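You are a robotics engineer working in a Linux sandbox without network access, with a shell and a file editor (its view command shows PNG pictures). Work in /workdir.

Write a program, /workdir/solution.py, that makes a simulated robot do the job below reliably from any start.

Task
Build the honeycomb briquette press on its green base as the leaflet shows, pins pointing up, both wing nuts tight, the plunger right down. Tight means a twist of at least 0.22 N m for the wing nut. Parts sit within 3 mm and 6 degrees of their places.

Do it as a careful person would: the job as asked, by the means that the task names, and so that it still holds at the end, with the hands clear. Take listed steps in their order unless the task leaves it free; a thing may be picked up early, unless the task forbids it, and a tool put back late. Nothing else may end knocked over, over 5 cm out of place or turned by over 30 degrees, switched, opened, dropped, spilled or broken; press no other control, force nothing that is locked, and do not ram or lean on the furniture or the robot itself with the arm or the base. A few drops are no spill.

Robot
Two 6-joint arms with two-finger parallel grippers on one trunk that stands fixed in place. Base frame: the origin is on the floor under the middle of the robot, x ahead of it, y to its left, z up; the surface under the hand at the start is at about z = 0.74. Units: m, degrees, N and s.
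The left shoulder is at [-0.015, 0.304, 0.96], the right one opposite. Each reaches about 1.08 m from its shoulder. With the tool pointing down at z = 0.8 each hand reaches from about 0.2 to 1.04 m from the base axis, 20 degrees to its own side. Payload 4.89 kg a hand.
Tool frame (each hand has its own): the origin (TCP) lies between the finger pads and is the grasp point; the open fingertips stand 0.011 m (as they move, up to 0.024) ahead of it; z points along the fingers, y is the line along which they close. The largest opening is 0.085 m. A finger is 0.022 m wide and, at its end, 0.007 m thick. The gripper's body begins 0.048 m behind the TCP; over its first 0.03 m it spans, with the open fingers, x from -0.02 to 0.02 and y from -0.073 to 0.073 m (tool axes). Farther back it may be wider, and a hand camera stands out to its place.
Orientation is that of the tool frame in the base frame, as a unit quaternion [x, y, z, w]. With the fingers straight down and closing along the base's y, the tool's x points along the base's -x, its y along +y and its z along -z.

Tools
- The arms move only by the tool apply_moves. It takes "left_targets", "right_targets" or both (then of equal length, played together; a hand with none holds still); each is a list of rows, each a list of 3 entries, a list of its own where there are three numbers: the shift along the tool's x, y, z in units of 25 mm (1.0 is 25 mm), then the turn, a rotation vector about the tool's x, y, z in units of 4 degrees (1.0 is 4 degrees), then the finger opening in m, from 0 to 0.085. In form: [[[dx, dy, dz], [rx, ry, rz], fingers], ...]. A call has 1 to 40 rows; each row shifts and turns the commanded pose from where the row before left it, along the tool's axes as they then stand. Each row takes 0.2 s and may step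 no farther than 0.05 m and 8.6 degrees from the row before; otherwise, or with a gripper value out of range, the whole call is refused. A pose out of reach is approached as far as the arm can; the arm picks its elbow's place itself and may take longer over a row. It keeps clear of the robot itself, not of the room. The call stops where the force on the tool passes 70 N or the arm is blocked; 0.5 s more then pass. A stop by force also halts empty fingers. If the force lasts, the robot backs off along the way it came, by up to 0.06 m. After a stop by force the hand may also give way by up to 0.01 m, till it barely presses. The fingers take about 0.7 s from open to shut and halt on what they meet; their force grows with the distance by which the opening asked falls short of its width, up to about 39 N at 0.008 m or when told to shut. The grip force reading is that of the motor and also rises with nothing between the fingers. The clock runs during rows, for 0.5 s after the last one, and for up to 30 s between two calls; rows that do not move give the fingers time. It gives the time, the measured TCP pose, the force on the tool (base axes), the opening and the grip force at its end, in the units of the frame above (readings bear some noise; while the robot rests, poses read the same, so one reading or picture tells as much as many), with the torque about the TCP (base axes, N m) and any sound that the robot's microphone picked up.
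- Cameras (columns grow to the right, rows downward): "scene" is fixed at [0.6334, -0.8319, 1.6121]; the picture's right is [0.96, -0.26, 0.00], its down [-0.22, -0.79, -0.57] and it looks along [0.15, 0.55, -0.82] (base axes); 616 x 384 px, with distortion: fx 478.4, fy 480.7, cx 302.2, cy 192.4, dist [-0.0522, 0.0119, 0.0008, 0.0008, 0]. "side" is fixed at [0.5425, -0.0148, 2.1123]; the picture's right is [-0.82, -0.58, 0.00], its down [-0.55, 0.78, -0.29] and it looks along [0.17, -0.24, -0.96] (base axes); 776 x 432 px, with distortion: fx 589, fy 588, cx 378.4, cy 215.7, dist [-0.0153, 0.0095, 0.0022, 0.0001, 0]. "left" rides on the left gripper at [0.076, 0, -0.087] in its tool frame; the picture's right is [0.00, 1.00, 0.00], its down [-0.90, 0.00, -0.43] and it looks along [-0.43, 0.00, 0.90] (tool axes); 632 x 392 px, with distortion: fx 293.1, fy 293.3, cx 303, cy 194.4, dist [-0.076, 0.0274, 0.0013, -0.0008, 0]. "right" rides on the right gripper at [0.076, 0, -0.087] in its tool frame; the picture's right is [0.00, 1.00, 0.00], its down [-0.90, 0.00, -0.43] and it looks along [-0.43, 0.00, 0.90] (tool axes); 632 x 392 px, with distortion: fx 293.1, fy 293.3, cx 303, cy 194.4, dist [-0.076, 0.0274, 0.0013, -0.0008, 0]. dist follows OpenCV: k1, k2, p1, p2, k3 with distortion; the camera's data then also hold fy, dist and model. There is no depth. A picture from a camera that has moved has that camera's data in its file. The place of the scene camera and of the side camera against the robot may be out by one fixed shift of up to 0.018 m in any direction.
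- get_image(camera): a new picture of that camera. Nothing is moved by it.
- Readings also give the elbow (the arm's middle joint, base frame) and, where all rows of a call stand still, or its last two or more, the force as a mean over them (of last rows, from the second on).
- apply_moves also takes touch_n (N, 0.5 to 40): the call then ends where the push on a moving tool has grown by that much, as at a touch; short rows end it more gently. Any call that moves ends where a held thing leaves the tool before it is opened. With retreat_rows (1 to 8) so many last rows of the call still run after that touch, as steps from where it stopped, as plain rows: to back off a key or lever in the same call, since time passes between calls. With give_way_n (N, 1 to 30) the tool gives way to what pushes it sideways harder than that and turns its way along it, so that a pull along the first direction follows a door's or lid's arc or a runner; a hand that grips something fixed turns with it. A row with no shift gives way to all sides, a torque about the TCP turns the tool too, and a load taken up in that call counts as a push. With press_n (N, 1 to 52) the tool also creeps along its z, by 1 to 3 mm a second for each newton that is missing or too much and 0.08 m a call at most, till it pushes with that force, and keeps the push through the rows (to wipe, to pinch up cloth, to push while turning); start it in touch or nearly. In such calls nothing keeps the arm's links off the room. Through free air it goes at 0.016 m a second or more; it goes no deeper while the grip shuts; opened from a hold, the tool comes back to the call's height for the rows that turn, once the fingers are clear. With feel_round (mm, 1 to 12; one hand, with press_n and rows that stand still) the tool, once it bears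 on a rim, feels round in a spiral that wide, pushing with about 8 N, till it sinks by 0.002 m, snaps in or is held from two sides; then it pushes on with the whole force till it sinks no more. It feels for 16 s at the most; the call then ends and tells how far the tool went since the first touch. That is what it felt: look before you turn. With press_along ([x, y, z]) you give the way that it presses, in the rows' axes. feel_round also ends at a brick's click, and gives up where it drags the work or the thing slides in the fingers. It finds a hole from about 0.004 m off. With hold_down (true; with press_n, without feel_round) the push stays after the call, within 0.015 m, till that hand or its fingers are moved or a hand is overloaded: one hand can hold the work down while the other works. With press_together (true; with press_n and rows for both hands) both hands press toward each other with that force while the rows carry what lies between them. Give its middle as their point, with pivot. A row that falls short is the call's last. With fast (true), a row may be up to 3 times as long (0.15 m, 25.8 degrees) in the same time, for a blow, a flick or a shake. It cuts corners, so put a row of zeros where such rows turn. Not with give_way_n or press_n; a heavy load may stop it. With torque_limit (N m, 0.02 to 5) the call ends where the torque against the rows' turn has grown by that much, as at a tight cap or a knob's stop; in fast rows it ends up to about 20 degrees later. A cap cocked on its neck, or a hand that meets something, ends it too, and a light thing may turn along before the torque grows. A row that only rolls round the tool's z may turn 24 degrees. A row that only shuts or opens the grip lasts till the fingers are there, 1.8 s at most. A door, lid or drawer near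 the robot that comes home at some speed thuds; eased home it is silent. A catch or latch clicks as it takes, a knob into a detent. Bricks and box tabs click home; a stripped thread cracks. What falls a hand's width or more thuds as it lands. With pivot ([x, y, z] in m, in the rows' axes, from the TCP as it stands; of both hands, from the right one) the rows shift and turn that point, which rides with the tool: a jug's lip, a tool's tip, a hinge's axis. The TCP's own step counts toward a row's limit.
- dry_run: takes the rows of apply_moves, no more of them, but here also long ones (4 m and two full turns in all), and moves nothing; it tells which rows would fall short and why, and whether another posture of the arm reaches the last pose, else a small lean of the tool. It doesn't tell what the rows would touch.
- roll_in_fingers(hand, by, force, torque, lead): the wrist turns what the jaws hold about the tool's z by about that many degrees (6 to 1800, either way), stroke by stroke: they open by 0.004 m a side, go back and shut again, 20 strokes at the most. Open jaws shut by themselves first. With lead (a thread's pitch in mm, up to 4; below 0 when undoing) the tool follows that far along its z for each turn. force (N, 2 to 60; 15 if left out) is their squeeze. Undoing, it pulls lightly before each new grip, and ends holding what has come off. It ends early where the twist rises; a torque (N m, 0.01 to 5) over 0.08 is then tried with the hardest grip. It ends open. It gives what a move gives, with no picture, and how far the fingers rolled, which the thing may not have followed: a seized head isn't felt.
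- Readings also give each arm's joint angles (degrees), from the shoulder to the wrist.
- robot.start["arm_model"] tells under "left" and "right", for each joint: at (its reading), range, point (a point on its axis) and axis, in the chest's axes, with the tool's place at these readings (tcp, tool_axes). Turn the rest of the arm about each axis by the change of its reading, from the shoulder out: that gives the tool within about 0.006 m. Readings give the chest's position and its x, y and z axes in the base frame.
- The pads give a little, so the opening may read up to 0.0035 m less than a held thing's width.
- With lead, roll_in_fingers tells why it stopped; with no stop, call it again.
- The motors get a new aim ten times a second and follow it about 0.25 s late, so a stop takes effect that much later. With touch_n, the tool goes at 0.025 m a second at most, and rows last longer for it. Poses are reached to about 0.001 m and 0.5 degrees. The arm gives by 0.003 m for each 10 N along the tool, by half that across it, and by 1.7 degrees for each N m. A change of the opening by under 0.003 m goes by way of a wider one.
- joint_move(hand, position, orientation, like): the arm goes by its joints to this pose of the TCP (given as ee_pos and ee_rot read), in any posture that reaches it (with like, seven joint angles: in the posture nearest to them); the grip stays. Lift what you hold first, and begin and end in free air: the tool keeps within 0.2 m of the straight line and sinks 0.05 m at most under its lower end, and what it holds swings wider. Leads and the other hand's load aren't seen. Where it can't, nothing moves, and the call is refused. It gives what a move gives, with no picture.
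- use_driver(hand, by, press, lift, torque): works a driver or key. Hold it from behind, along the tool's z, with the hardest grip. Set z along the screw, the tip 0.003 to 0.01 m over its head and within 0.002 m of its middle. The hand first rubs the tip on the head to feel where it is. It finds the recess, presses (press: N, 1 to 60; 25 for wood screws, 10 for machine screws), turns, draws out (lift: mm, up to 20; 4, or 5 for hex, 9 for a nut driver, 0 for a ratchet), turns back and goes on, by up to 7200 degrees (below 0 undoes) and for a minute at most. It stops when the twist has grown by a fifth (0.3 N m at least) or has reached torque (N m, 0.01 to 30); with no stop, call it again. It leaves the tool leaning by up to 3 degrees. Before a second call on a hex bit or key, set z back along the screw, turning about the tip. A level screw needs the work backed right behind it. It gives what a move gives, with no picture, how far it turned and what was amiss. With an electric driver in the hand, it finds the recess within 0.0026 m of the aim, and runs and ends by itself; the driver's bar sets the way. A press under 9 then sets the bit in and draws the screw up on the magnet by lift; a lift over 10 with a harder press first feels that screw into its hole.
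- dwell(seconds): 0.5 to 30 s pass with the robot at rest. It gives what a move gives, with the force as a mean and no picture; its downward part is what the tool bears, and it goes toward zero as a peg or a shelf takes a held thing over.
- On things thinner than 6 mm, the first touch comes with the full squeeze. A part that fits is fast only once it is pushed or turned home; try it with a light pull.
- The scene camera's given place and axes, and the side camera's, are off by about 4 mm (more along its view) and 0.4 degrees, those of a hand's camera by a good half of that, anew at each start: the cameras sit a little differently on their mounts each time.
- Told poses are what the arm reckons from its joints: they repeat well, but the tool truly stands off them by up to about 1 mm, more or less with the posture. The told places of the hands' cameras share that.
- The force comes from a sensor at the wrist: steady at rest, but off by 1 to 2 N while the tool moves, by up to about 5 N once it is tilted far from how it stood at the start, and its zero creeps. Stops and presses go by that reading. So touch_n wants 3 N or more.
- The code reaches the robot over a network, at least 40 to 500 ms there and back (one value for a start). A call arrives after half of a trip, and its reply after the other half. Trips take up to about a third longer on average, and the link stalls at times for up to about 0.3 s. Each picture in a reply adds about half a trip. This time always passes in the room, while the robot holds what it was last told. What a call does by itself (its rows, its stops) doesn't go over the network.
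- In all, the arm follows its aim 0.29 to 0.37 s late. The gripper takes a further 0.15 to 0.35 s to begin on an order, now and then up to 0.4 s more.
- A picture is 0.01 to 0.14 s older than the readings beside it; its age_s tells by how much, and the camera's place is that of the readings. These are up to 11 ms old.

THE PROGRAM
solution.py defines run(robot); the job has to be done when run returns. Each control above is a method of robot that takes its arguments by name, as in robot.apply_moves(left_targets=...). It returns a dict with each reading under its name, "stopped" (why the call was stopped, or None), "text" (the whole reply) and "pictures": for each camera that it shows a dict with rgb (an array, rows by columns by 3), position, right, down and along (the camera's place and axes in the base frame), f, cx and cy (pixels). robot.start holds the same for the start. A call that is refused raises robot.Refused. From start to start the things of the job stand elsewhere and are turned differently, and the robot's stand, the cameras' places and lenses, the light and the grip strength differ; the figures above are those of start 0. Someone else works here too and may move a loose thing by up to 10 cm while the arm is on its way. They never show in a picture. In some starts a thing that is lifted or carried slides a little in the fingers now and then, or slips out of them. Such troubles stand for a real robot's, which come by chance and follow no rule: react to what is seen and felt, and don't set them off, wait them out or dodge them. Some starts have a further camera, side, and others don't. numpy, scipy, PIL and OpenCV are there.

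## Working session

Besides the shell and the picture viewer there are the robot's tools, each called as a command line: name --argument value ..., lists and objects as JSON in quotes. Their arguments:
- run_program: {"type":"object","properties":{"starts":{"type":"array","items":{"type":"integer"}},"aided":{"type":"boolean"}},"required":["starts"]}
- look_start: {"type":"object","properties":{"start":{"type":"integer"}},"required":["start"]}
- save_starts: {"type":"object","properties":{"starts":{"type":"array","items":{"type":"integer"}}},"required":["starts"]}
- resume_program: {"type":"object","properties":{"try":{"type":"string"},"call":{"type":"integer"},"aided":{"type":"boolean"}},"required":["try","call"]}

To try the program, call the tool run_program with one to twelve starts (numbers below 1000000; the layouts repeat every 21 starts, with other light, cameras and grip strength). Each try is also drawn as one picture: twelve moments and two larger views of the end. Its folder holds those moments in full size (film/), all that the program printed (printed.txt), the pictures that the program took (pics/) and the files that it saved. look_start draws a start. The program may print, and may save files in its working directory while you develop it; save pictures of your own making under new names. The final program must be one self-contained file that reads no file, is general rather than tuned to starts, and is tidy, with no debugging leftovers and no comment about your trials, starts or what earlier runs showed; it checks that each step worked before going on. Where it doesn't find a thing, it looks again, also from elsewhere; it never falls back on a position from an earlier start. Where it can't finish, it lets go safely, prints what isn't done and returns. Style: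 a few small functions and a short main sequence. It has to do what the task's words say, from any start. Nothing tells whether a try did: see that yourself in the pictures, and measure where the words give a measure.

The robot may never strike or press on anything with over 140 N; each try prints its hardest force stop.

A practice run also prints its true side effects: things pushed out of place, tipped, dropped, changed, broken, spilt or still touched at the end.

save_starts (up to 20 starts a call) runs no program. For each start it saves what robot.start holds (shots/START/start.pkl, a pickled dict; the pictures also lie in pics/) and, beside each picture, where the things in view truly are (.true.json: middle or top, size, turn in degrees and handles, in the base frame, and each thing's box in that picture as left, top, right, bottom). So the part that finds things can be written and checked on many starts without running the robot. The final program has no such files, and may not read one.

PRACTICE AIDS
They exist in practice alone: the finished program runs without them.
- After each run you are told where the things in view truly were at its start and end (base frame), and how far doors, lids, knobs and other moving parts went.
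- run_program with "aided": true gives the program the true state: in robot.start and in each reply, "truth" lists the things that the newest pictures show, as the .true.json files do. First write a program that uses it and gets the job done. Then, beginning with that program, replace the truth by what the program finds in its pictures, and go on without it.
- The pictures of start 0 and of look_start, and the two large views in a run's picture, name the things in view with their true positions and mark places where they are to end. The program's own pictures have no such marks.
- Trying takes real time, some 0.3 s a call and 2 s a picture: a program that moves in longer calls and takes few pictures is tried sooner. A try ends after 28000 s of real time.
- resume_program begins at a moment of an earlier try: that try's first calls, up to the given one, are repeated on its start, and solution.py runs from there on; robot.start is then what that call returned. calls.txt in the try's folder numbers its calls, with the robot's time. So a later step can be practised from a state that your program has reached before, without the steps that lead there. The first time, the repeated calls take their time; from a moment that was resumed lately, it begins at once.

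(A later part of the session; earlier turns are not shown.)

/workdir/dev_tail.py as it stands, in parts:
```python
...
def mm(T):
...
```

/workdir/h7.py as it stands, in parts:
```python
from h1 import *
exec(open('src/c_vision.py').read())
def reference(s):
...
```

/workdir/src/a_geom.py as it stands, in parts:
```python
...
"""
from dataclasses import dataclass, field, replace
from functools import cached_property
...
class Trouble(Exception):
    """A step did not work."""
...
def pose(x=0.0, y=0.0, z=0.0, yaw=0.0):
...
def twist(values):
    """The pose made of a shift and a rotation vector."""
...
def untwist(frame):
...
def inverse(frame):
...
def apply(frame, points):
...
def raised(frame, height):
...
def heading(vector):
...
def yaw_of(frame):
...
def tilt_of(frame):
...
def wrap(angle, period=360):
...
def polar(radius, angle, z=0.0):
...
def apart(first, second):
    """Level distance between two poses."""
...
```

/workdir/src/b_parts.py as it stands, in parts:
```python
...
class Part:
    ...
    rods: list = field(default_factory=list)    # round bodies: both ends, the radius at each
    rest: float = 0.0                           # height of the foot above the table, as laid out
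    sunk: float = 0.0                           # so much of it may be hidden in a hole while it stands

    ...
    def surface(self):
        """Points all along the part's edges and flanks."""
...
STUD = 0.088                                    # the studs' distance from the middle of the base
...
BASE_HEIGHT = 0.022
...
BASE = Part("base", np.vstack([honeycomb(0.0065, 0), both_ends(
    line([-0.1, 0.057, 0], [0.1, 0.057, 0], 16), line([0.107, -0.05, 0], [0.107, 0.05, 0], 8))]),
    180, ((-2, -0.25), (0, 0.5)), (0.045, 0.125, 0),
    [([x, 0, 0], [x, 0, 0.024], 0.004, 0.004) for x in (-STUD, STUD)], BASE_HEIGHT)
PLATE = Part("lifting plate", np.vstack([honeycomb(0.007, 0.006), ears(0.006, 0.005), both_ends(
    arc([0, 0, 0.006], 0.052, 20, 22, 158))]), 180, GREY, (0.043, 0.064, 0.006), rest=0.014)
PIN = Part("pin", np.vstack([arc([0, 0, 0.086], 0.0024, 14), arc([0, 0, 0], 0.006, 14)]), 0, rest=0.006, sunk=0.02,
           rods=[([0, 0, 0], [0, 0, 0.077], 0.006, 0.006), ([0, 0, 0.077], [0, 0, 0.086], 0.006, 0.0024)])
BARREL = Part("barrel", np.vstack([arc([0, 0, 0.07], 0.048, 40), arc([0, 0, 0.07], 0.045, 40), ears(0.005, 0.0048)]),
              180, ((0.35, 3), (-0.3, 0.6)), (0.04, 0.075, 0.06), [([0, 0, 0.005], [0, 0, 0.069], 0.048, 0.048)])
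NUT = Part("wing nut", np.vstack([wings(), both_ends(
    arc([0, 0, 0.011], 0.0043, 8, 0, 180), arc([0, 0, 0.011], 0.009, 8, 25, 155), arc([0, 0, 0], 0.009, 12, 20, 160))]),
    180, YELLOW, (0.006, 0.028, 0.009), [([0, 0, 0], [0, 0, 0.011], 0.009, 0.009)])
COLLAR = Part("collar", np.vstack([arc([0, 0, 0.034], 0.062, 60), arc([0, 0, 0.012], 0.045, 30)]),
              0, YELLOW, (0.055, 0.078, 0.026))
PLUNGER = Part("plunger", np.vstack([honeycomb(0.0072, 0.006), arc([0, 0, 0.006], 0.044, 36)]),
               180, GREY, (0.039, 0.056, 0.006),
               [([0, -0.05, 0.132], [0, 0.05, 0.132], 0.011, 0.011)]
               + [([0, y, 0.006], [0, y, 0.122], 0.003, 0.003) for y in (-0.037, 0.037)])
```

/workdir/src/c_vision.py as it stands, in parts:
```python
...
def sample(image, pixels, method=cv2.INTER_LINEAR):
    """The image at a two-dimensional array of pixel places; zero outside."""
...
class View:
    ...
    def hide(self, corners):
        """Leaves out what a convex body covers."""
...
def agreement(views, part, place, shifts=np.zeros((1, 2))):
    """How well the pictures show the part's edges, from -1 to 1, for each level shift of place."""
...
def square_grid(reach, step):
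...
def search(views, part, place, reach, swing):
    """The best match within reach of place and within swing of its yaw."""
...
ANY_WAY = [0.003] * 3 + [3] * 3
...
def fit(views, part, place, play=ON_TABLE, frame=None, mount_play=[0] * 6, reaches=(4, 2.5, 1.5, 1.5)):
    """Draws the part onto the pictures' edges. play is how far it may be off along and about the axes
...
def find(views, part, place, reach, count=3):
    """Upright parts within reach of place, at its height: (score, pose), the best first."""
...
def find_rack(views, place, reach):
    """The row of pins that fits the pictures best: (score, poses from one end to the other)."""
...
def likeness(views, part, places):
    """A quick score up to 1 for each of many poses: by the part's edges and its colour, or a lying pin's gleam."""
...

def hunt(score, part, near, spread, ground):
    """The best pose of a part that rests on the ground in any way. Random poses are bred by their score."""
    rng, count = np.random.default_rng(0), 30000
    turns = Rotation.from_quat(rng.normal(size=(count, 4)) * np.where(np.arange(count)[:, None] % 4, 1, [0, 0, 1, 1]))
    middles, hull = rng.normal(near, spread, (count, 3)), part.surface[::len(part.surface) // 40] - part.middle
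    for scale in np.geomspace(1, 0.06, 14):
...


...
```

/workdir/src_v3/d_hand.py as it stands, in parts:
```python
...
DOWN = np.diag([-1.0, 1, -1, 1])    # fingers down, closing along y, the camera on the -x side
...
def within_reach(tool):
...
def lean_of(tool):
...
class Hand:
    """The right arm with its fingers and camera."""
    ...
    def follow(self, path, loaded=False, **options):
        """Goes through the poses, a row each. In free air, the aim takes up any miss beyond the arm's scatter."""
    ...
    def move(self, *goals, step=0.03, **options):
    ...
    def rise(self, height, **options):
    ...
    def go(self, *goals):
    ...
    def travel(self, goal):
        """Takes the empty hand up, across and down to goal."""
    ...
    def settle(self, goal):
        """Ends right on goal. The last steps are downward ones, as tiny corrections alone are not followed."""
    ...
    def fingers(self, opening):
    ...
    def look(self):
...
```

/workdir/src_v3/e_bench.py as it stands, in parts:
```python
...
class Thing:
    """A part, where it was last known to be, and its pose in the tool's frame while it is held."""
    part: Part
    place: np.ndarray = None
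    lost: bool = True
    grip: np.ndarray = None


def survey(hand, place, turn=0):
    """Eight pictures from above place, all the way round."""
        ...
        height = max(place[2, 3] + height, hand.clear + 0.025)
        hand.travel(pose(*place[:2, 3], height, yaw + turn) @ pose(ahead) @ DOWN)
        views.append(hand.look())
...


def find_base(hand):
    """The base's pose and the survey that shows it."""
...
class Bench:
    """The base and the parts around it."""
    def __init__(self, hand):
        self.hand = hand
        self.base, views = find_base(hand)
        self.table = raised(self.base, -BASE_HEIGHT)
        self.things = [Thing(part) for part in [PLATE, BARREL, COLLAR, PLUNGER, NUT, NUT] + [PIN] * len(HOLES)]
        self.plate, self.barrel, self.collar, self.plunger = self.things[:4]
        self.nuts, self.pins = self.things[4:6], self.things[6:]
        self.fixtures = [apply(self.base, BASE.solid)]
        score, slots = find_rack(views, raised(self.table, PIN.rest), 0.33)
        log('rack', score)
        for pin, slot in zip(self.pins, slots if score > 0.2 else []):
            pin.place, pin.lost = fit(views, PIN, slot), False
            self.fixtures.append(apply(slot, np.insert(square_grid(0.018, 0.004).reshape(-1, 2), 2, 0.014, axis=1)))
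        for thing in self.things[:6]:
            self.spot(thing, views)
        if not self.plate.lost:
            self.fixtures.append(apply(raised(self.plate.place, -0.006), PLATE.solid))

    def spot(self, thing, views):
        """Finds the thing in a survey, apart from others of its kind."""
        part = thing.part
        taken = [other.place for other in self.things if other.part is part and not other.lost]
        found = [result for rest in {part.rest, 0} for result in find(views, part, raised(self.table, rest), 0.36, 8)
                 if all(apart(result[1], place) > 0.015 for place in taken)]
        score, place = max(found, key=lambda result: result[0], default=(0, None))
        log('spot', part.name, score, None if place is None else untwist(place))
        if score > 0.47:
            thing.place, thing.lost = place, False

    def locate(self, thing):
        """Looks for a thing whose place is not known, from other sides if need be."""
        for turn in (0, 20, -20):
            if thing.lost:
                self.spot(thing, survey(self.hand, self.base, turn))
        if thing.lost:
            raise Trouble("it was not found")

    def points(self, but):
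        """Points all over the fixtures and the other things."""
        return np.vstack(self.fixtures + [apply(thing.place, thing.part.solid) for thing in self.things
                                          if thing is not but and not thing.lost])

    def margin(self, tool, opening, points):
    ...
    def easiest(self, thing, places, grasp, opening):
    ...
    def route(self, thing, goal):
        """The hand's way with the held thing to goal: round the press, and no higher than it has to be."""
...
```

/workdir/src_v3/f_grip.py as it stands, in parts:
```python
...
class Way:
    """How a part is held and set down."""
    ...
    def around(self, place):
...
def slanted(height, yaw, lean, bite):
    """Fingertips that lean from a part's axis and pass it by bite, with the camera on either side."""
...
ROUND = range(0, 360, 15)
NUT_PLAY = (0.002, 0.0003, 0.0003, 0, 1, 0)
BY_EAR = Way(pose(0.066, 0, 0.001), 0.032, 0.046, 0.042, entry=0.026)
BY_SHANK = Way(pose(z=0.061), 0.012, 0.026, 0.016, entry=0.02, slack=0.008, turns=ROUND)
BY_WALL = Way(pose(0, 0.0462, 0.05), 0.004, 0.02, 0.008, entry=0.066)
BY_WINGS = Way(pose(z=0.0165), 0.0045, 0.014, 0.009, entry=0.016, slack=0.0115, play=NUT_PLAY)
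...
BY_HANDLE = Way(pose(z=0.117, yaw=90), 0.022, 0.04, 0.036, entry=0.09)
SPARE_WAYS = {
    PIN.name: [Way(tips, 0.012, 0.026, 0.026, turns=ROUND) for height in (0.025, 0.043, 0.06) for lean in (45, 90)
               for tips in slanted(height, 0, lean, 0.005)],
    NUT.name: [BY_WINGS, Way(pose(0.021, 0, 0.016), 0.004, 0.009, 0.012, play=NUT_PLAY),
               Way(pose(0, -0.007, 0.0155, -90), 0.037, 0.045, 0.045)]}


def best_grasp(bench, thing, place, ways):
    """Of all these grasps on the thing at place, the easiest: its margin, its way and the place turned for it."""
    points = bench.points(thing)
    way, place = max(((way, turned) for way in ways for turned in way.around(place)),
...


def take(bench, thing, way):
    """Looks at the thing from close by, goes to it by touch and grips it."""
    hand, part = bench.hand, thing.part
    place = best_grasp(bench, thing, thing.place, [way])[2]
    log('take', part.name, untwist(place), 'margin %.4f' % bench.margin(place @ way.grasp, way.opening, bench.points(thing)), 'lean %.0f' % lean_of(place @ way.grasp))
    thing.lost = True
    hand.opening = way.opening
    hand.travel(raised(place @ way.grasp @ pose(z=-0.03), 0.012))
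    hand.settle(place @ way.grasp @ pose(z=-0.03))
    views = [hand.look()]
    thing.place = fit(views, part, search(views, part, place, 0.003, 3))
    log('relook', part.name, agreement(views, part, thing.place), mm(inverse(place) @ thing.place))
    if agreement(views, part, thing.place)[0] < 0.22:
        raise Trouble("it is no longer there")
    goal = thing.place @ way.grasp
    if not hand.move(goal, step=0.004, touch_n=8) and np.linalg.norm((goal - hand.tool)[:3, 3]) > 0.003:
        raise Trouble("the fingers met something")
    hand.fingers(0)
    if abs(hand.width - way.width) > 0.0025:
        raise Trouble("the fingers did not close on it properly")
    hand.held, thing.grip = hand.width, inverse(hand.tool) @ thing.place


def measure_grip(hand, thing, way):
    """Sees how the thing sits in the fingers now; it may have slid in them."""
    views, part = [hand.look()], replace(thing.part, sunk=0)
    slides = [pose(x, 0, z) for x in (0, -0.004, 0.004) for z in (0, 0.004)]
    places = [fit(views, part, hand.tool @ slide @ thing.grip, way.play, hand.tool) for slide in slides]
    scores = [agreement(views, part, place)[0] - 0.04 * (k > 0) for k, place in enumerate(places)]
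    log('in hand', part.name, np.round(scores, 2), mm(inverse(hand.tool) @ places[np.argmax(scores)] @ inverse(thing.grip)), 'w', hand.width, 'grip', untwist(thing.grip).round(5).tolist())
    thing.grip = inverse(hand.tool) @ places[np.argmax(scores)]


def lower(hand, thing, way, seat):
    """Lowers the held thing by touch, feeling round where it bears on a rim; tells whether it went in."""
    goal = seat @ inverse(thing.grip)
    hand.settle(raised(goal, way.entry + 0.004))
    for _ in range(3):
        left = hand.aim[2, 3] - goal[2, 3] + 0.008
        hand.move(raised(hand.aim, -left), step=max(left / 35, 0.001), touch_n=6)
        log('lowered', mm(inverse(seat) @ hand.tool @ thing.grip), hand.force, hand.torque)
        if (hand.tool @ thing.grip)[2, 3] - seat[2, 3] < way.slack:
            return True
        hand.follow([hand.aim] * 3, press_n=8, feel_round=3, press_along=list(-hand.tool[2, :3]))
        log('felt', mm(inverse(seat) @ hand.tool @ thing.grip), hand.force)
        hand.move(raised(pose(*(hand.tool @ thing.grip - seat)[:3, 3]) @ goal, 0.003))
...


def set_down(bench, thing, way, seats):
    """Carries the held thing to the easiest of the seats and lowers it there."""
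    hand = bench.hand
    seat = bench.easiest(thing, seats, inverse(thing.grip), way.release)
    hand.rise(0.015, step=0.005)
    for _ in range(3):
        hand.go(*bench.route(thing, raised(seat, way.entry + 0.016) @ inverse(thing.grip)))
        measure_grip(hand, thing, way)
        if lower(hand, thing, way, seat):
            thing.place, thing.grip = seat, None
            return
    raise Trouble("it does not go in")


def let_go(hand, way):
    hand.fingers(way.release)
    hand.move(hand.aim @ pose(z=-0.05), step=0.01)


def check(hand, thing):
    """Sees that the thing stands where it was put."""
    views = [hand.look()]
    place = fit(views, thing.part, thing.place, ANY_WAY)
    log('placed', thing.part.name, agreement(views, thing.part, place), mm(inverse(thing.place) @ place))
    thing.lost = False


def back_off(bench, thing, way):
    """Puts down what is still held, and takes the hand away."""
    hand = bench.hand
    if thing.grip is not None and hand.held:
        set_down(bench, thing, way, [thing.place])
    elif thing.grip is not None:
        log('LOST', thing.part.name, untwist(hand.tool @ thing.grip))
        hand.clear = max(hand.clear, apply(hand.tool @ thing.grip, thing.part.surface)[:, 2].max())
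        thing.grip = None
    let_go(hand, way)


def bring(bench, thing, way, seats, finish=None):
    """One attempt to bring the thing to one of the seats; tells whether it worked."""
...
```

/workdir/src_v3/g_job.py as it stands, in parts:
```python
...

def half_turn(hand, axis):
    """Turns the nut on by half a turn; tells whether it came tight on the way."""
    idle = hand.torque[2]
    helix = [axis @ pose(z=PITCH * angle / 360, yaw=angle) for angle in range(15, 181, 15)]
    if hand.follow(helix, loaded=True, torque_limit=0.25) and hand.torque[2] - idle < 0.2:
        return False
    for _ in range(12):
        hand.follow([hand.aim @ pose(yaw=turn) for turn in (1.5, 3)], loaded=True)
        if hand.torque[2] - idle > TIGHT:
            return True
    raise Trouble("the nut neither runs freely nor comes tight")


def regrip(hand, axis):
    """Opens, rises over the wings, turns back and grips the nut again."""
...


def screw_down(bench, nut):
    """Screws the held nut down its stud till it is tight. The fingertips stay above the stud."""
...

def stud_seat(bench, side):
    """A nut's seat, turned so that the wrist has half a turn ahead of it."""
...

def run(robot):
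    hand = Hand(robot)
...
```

View /workdir/v/a.png

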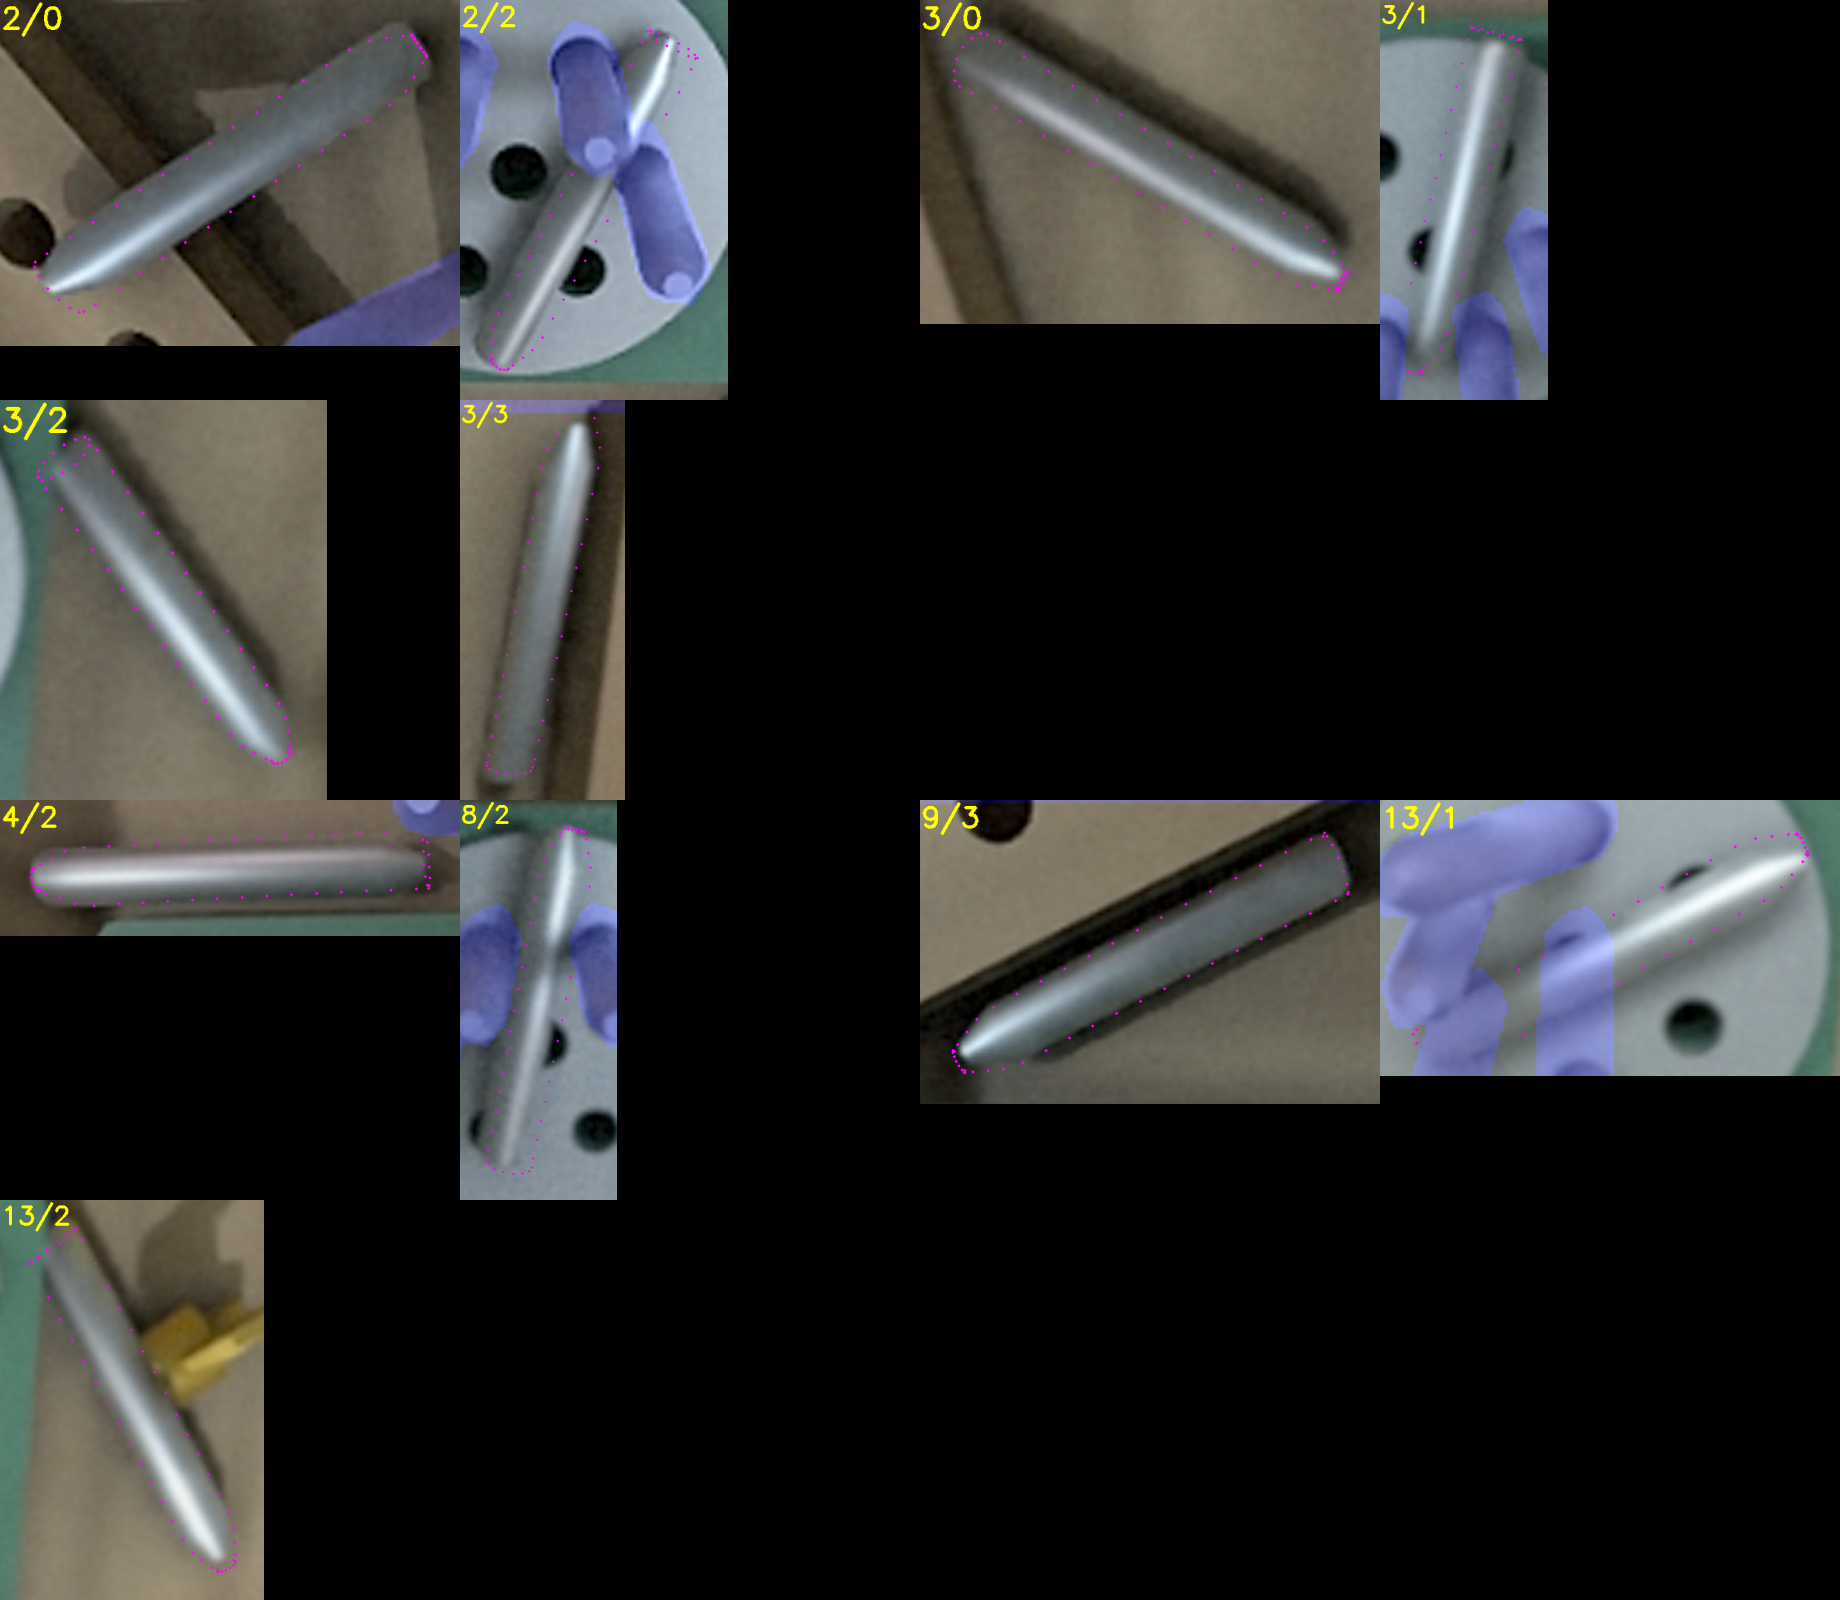

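```bash
cd /workdir && python3 - <<'E'
def sub(f,a,b,n=1):
    s=open(f).read(); assert s.count(a)>=1,(f,a); open(f,'w').write(s.replace(a,b) if n==0 else s.replace(a,b,n))
def cut(f,a,b,new):
    s=open(f).read(); i=s.index(a); j=s.index(b,i) if b else len(s); open(f,'w').write(s[:i]+new+s[j:])
C,D,E_,F,G=['src/'+x for x in ('c_vision.py','d_hand.py','e_bench.py','f_grip.py','g_job.py')]
sub(C,"def hunt(score, part, near, spread, ground):","def hunt(score, part, near, ground):")
sub(C,"middles, hull = rng.normal(near, spread, (count, 3)), part.surface[::len(part.surface) // 40] - part.middle",
 "middles = rng.normal(near, rng.uniform(0.02, 0.15, (count, 1)))\n    hull = part.surface[::len(part.surface) // 40] - part.middle")
sub(C,'''"""The best pose of a part that rests on the ground in any way. Random poses are bred by their score."""''','''"""The best pose for a part that rests on the ground in any way: random poses, bred by their score."""''')
sub(E_,"    place: np.ndarray = None\n","    place: np.ndarray\n")
sub(E_,"        hand.travel(pose(*place[:2, 3], height, yaw + turn) @ pose(ahead) @ DOWN)","        hand.travel(within_reach(pose(*place[:2, 3], height, yaw + turn) @ pose(ahead) @ DOWN))")
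cut(E_,"        self.base, views = find_base(hand)","    def points(self, but):",'''        self.base, views = find_base(hand)
        self.table, self.before = raised(self.base, -BASE_HEIGHT), []
        self.things = [Thing(part, self.table) for part in [PLATE, BARREL, COLLAR, PLUNGER, NUT, NUT] + [PIN] * 7]
        self.plate, self.barrel, self.collar, self.plunger = self.things[:4]
        self.nuts, self.pins = self.things[4:6], self.things[6:]
        self.fixtures = [apply(self.base, BASE.solid)]
        for thing in self.things[:6]:
            self.hide_others(thing.part, views)
            for score, place in find(views, thing.part, raised(self.table, thing.part.rests[0]), 0.36, 8)[:1]:
                log('spot', thing.part.name, score, untwist(place))
                if score > 0.47:
                    thing.place, thing.lost = place, False
        if not self.plate.lost:
            self.fixtures.append(apply(raised(self.plate.place, -0.006), PLATE.solid))
        self.hide_others(PIN, views)
        score, slots = find_rack(views, raised(self.table, PIN.rests[0]), 0.33)
        log('rack', score, [untwist(slot)[:2] for slot in slots[::6]])
        for pin, slot in zip(self.pins, slots if score > 0.2 else []):
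            pin.place, pin.lost = fit(views, PIN, slot), False
            self.fixtures.append(apply(slot, np.insert(square_grid(0.016, 0.004).reshape(-1, 2), 2, 0.018, axis=1)))

    def hide_others(self, part, views):
        """Leaves out the known things that could be taken for this part."""
        for other in self.things:
            if not other.lost and (other.part.colour == part.colour or part is PIN and other.part is not PLATE):
                corners = np.vstack([other.part.surface * [1.05, 1.05, share] for share in (0, 1)])
                for view in views:
                    view.hide(apply(other.place, corners))

    def relief(self):
        """The height of the table and the low things on it, as a function of points."""
        points, corner = self.points(None), self.table[:3, 3] - [0.6, 0.6, 0]
        points = (points[points[:, 2] < corner[2] + 0.035] - corner) / 0.003
        heights = np.zeros((400, 400), np.float32)
        np.maximum.at(heights, tuple(np.clip(points[:, 1::-1].round().astype(int), 0, 399).T), points[:, 2] * 0.003)
        heights = grey_erosion(grey_closing(heights, 5), 3)
        return lambda points: corner[2] + sample(heights, (points - corner)[..., :2] / 0.003, cv2.INTER_NEAREST)

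    def spot(self, thing, views, seats, reach):
        """Finds the thing in a survey: in a seat, standing within reach of where it was, or fallen."""
        def news(places):
            before = [] if part.colour else self.before
            return likeness(views, part, places) - 0.7 * np.clip(likeness(before, part, places), 0, 1)
        part = thing.part
        self.hide_others(part, views)
        places = [fit(views, part, seat) for seat in seats[:2]]
        for rest in part.rests:
            places += [place for _, place in find(views, part, pose(*thing.place[:2, 3], self.table[2, 3] + rest), reach)]
        fallen = hunt(news, part, thing.place[:3, 3], self.relief())
        scores = np.r_[likeness(views, part, np.reshape(places, (-1, 4, 4))) + 0.06, news(fallen[None])] if places else news(fallen[None])
        log('spot', part.name, np.sort(scores[:-1])[::-1][:4].round(2), scores[-1].round(2), untwist(fallen), 'tilt %.0f' % tilt_of(fallen), '->', untwist((places + [fallen])[scores.argmax()]))
        if scores.max() > 0.36:
            thing.place, thing.lost = (places + [fallen])[scores.argmax()], False

    def locate(self, thing, seats=()):
        """Looks for a thing whose place is not known, from other sides if need be."""
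        for turn, share, reach in ((0, 0, 0.13), (20, 0.5, 0.2), (-20, 1, 0.3)):
            if thing.lost:
                middle = pose(*((1 - share) * self.base + share * thing.place)[:2, 3], self.base[2, 3])
                self.spot(thing, survey(self.hand, middle, turn), seats, reach)
        if thing.lost:
            raise Trouble(f"the {thing.part.name} was not found")
        self.hand.clear = max(self.points(None)[:, 2].max() + 0.015, 0.9)

    def review(self):
        """Surveys the table anew, and looks for whatever is no longer where it was."""
        views = survey(self.hand, self.base)
        log('review', [round(agreement(views, thing.part, thing.place)[0], 2) for thing in self.things])
        for thing in self.things:
            thing.lost = thing.lost or agreement(views, thing.part, thing.place)[0] < 0.12
        for thing in self.things:
            self.locate(thing, [thing.place])
        self.before = views

''')
B='src/b_parts.py'
sub(B,"    rest: float = 0.0                           # height of the foot above the table, as laid out","    rests: tuple = (0,)                         # heights over the table at which it may stand, as laid out first")
sub(B,"0.004, 0.004) for x in (-STUD, STUD)], BASE_HEIGHT)","0.004, 0.004) for x in (-STUD, STUD)])")
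sub(B,"(0.043, 0.064, 0.006), rest=0.014)","(0.043, 0.064, 0.006), rests=(0.014, 0))")
sub(B,"0.006, 14)]), 0, rest=0.006, sunk=0.02,\n","0.006, 14)]), 0, sunk=0.02,\n           rests=(0.006, 0, 0.008, 0.022, 0.024, 0.028),\n")
sub(B,"[([0, 0, 0], [0, 0, 0.011], 0.009, 0.009)])","[([0, 0, 0], [0, 0, 0.011], 0.009, 0.009)], (0, 0.022, 0.033, 0.037, 0.041))")

cut(F,"SPARE_WAYS = {","def best_grasp",'''SPARE_WAYS = {
    PIN.name: [Way(tips, 0.012, 0.026, 0.026, 0.014, 0.012, ROUND) for height in (0.025, 0.043, 0.06)
               for lean in (45, 90, 135) for tips in slanted(height, 0, lean, 0.005)],
    NUT.name: [BY_WINGS, Way(pose(0.021, 0, 0.016), 0.004, 0.009, 0.012, play=NUT_PLAY),
               Way(pose(0, -0.007, 0.0155, -90), 0.037, 0.045, 0.045)]
    + [Way(tips, 0.0365, 0.05, 0.05, 0.01, 0.008) for yaw in (70, 90, 110) for tips in slanted(0.0105, yaw, 45, 0.0075)]}
END_FOR_END = twist([0, 0, 0.086, 0, 180, 0])


''')
cut(F,"def take(bench","def lower(",'''def take(bench, thing, way):
    """Looks at the thing from close by, goes to it by touch and grips it."""
    hand, part = bench.hand, thing.part
    place = best_grasp(bench, thing, thing.place, [way])[2]
    log('take', part.name, untwist(place), 'margin %.4f' % bench.margin(place @ way.grasp, way.opening, bench.points(thing)), 'lean %.0f' % lean_of(place @ way.grasp), 'way', untwist(way.tips))
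    thing.lost = True
    hand.opening = way.opening
    hand.travel(raised(place @ way.grasp @ pose(z=-0.03), 0.012))
    hand.settle(place @ way.grasp @ pose(z=-0.03))
    views = [hand.look()]
    thing.place = fit(views, part, search(views, part, place, 0.003, 3)) if tilt_of(place) < 40 else place
    log('relook', part.name, agreement(views, part, thing.place), mm(inverse(place) @ thing.place))
    if agreement(views, part, thing.place)[0] < 0.2 and tilt_of(place) < 40:
        raise Trouble("it is no longer there")
    goal = thing.place @ way.grasp
    if not hand.move(goal, step=0.004, touch_n=8) and np.linalg.norm((goal - hand.tool)[:3, 3]) > 0.004:
        raise Trouble("the fingers met something")
    hand.fingers(0)
    if abs(hand.width - way.width) > 0.0025:
        raise Trouble("the fingers did not close on it properly")
    hand.held, thing.grip = hand.width, inverse(hand.tool) @ thing.place


def measure_grip(hand, thing, way):
    """Sees how the thing sits in the fingers now: it may have slid, and a fallen pin may point either way."""
    views, part = [hand.look()], replace(thing.part, sunk=0)
    held = hand.tool @ thing.grip
    guesses = [raised(held, -slide) for slide in (0, 0.004, 0.008, 0.012)]
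    doubts = [0, 0.12, 0.12, 0.12]
    if part.name == PIN.name and way is not BY_SHANK:
        guesses = [held @ pose(z=slide) @ end for slide in np.arange(-0.009, 0.01, 0.003) for end in (np.eye(4), END_FOR_END)]
        doubts = 0
    places = [fit(views, part, guess, way.play, hand.tool) for guess in guesses]
    scores = np.array([agreement(views, part, place)[0] for place in places]) - doubts
    log('in hand', part.name, np.round(scores, 2), mm(inverse(hand.tool) @ places[np.argmax(scores)] @ inverse(thing.grip)), 'w', hand.width, 'grip', untwist(thing.grip).round(5).tolist())
    thing.grip = inverse(hand.tool) @ places[scores.argmax()]


''')
cut(F,"def set_down(",None,'''def set_down(bench, thing, way, seats):
    """Carries the held thing to the easiest of the seats and lowers it there."""
    hand = bench.hand
    seat = bench.easiest(thing, seats, inverse(thing.grip), way.release)
    hand.rise(0.015, step=0.005)
    for _ in range(3):
        hand.go(*bench.route(thing, raised(seat, way.entry + 0.016) @ inverse(thing.grip)))
        measure_grip(hand, thing, way)
        if lean_of(seat @ inverse(thing.grip)) > 60:
            return set_down(bench, thing, way, lying_seats(bench, thing))
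        if lower(hand, thing, way, seat):
            thing.place, thing.grip = seat, None
            return
    raise Trouble("it does not go in")


def let_go(hand, way):
    hand.fingers(way.release)
    hand.move(hand.aim @ pose(z=-0.05), step=0.01)


def check(hand, thing):
    """Sees whether the thing stands where it was put, by its upper part."""
    views, part = [hand.look()], replace(thing.part, sunk=max(thing.part.surface[:, 2].max() - 0.05, -1e-3))
    place = fit(views, part, thing.place, ANY_WAY)
    log('placed', part.name, agreement(views, part, place), mm(inverse(thing.place) @ place))
    shift = np.linalg.norm(apply(place, part.middle) - apply(thing.place, part.middle))
    thing.lost = agreement(views, part, place)[0] < 0.2 or shift > 0.004


def back_off(bench, thing, way):
    """Puts back what is still held, or at least sets it on something, and takes the hand away."""
    hand = bench.hand
    with suppress(Trouble):
        if thing.grip is not None and hand.held:
            set_down(bench, thing, way, [thing.place])
    with suppress(Trouble):
        if thing.grip is not None and hand.held:
            hand.rise(-0.15, step=0.004, touch_n=6)
    if thing.grip is not None:
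        thing.place, thing.grip = hand.tool @ thing.grip, None
        log('LOST', thing.part.name, untwist(thing.place))
        hand.clear = max(hand.clear, apply(thing.place, thing.part.surface)[:, 2].max())
    let_go(hand, way)


def bring(bench, thing, way, seats, finish=None):
    """One attempt to bring the thing to one of the seats, or into the open if there are none."""
    try:
        take(bench, thing, way)
        if not finish or apart(thing.place, seats[0]) > 0.004:
            set_down(bench, thing, way, seats or open_seats(bench, thing))
        thing.grip = None
        if finish:
            finish(bench, thing, seats[0])
    except Trouble as trouble:
        log('TROUBLE', thing.part.name, trouble)
        print(f"{thing.part.name}: {trouble}")
        back_off(bench, thing, way)
        return False
    let_go(bench.hand, way)
    check(bench.hand, thing)
    return not thing.lost


def free_seats(bench, thing, stance):
    """Places on the table where the thing has room, in this stance."""
    body = apply(stance, thing.part.surface)
    stance = pose(*-body[:, :2].mean(0), -body[:, 2].min()) @ stance
    spots = [bench.table @ pose(*polar(radius, bearing)) for radius in (0.125, 0.155) for bearing in ROUND]
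    gaps = cKDTree(bench.points(thing)[:, :2]).query([spot[:2, 3] for spot in spots])[0]
    needed = min(gaps.max(), np.ptp(body[:, :2], axis=0).max() / 2 + 0.025)
    return [spot @ pose(yaw=yaw) @ stance for spot, gap in zip(spots, gaps) if gap >= needed for yaw in ROUND[::2]]


def standing_ways(thing):
    return [way for way in SPARE_WAYS[thing.part.name] if lean_of(way.grasp) < 50]


def lying_seats(bench, thing):
    """Places to lay the held thing down from which it can then be stood up."""
    stance = min((twist([0, 0, 0, 0, lean, 0]) for lean in (90, -90)), key=lambda at: lean_of(at @ inverse(thing.grip)))
    points = bench.points(thing)
    seats = free_seats(bench, thing, stance)
    ways = [replace(way, turns=(0, 180)) for way in standing_ways(thing)]
    return [seat for seat in seats if best_grasp(bench, thing, seat, ways)[0] > 0] or seats


def open_seats(bench, thing):
    """Places to stand the held thing up, if it is held so that it can be."""
    return free_seats(bench, thing, np.eye(4)) if lean_of(inverse(thing.grip)) < 55 else lying_seats(bench, thing)


def fetch_out(bench, thing):
    """Brings a thing that lies or is hemmed in out into the open, by a grasp that stands it up if there is one."""
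    for ways, least in ((standing_ways(thing), -0.001), (SPARE_WAYS[thing.part.name], -0.004)):
        margin, way, _ = best_grasp(bench, thing, thing.place, ways)
        if margin > least:
            return bring(bench, thing, way, [])
    raise Trouble(f"the hand cannot get at the {thing.part.name}")


def seated(thing, seats):
    offs = [inverse(seat) @ thing.place for seat in seats]
    return any(np.linalg.norm(off[:3, 3]) < 0.003 and tilt_of(off) < 6
               and (not thing.part.period or abs(wrap(yaw_of(off), thing.part.period)) < 6) for off in offs)


def install(bench, thing, way, seats, finish=None):
    """Brings the thing to one of the seats, starting over where that goes wrong."""
    for _ in range(10):
        bench.locate(thing, seats)
        there = apart(thing.place, seats[0]) < 0.004
        if seated(thing, seats) and not finish:
            return
        awkward = tilt_of(thing.place) > 40 or not there and best_grasp(bench, thing, thing.place, [way])[0] < -0.003
        if awkward and thing.part.name in SPARE_WAYS:
            fetch_out(bench, thing)
        elif tilt_of(thing.place) > 40:
            raise Trouble(f"the {thing.part.name} has fallen over")
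        elif bring(bench, thing, way, seats, finish):
            return
    raise Trouble(f"the {thing.part.name} could not be set in place")
''')
sub('src/a_geom.py',"from dataclasses import","from contextlib import suppress\nfrom dataclasses import")

cut(G,"def half_turn(","def regrip",'''def half_turn(hand, axis):
    """Turns the nut on, to half a turn past axis; tells whether it came tight on the way."""
    idle, start = hand.torque[2], wrap(yaw_of(inverse(axis) @ hand.aim) - 75) + 75
    helix = [axis @ pose(z=PITCH * angle / 360, yaw=angle) for angle in np.linspace(start, 180, 14)[1:]]
    if hand.follow(helix, loaded=True, torque_limit=0.25) and hand.torque[2] - idle < 0.2:
        return False
    for _ in range(12):
        hand.follow([hand.aim @ pose(yaw=turn) for turn in (1.5, 3)], loaded=True)
        if hand.torque[2] - idle > TIGHT:
            return True
    raise Trouble("the nut neither runs freely nor comes tight")


''')
cut(G,"def screw_down(","def stud_seat",'''def screw_down(bench, nut, seat):
    """Screws the held nut down its stud till it is tight. The fingertips stay above the stud."""
    hand, home = bench.hand, seat @ BY_WINGS.grasp
    axis = pose(*(hand.aim - home)[:3, 3]) @ home
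    for _ in range(24):
        start = hand.tool
        if half_turn(hand, axis):
            log('tight', _, 'dz %.1f' % (1e3 * (hand.tool - home)[2, 3]))
            nut.place = pose(*seat[:3, 3], heading(-hand.tool[:3, 0]))
            if (hand.tool - home)[2, 3] > 0.003:
                raise Trouble("the nut binds before it is down")
            return
        if inverse(axis)[0] @ start[:, 0] > 0.9:
            axis[:2, 3] = (start[:2, 3] + hand.tool[:2, 3]) / 2
        axis[2, 3] = max(axis[2, 3] - PITCH / 2, home[2, 3] + 0.0008)
        regrip(hand, axis)
    raise Trouble("the nut does not come tight")


''')
cut(G,"def run(robot):",None,'''def fit_plate(bench):
    clear_nuts(bench)
    install(bench, bench.plate, BY_EAR, BY_EAR.around(bench.base))


def fit_pins(bench):
    bench.review()
    plan = list(zip(sorted(bench.pins, key=lambda pin: apart(pin.place, bench.base)), pin_seats(bench)))
    while not all(seated(*step) for step in plan):
        for pin, seats in plan:
            install(bench, pin, BY_SHANK, seats)
        bench.review()


def fit_barrel(bench):
    vacated = bench.barrel.place
    install(bench, bench.barrel, BY_WALL, BY_WALL.around(raised(bench.base, 0.006)))
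    clear_plunger(bench, vacated)


def fit_nuts(bench):
    for nut, side in zip(sorted(bench.nuts, key=lambda nut: apart(nut.place, stud_seat(bench, 1))), (1, -1)):
        install(bench, nut, BY_WINGS, [stud_seat(bench, side)], screw_down)


def fit_collar(bench):
    install(bench, bench.collar, BY_RIM, BY_RIM.around(raised(bench.base, 0.066)))


def fit_plunger(bench):
    install(bench, bench.plunger, BY_HANDLE, BY_HANDLE.around(raised(bench.base, 0.006)))


def run(robot):
    steps = {"lifting plate": fit_plate, "pins": fit_pins, "barrel": fit_barrel,
             "wing nuts": fit_nuts, "collar": fit_collar, "plunger": fit_plunger}
    hand = Hand(robot)
    try:
        bench = Bench(hand)
        for name in list(steps):
            steps[name](bench)
            del steps[name]
    except Trouble as trouble:
        log('GIVE UP', trouble)
        print(f"Stopped: {trouble}. Not fitted: {', '.join(steps)}.")
    hand.rise(0.1)
''')
sub(G,"    while not all(seated(*step) for step in plan):\n        for pin, seats in plan:\n            install(bench, pin, BY_SHANK, seats)\n        bench.review()\n",
"    for _ in range(3):\n        for pin, seats in plan:\n            install(bench, pin, BY_SHANK, seats)\n        bench.review()\n        if all(seated(pin, seats) for pin, seats in plan):\n            return\n    raise Trouble(\"the pins do not stay in their holes\")\n")
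E
./mk.sh && cat t4.py | head -60
```

```text
# plan-only test on the true layouts
import pickle,glob,sys,time
for f in sorted(glob.glob('/workdir/src/*.py')): exec(compile(open(f).read(),f,'exec'))
np.set_printoptions(precision=3,suppress=True,linewidth=170)
from truth import truth
B={0:1,1:2,2:1,3:1,4:1,5:2,6:1,7:1,8:0,9:1,10:1,11:0,12:1,13:1,14:1,15:1,16:2,17:1,18:1,19:1}
BASES=[(0.778,-0.410),(0.813,-0.375),(0.849,-0.339)]
class H:
    def rise(s,*a): pass
def Hand(r): return H()
def init(self,hand):
    T=truth(S); self.hand=hand
    self.base=pose(*BASES[B[S]],0.762,45); self.table=raised(self.base,-0.022)
    g=lambda n:[pose(*t['centre'][:2],t['foot_top_z'][0],t['yaw']) for t in T if t['name']==n]
    self.things=[Thing(p,q,False) for p,n in ((PLATE,'lifting plate'),(BARREL,'red press barrel'),(COLLAR,'yellow filling collar'),(PLUNGER,'black plunger'),(NUT,'wing nut'),(PIN,'core pin')) for q in g(n)]
    self.plate,self.barrel,self.collar,self.plunger=self.things[:4]
    self.nuts=[t for t in self.things if t.part is NUT]; self.pins=[t for t in self.things if t.part is PIN]
    self.fixtures=[apply(self.base,BASE.solid),apply(raised(self.plate.place,-0.006),PLATE.solid)]+[apply(p.place, np.insert(square_grid(0.018, 0.004).reshape(-1, 2), 2, 0.014, axis=1)) for p in self.pins]
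Bench.__init__=init
def bring(bench,thing,way,seats,finish=None):
    m,_,p=best_grasp(bench,thing,thing.place,[way])
    thing.grip=inverse(way.grasp); s=bench.easiest(thing,seats,way.grasp,way.release)
    m2=bench.margin(s@way.grasp,way.release,bench.points(thing))
    bench.hand.aim=raised(p@way.grasp,0.015); bench.hand.width=way.width
    r=bench.route(thing,raised(s,way.entry+0.016)@way.grasp)
    foot=(r[0]@thing.grip)[2,3]
    OUT.append('%s%s %.0f/%.0f h%.0f'%(thing.part.name.split()[-1][:3],'*'*int(s[2,3]<0.745),m*1e3,m2*1e3,(foot-0.74)*1e3))
    thing.place=s; return True
log=lambda *a: None
if __name__=='__main__':
  for S in map(int,sys.argv[1:]):
    OUT=[]; t=time.time()
    try: run(None)
    except Trouble as e: OUT.append(str(e))
    print(S,'|'.join(OUT),'%.0fs'%(time.time()-t))
```

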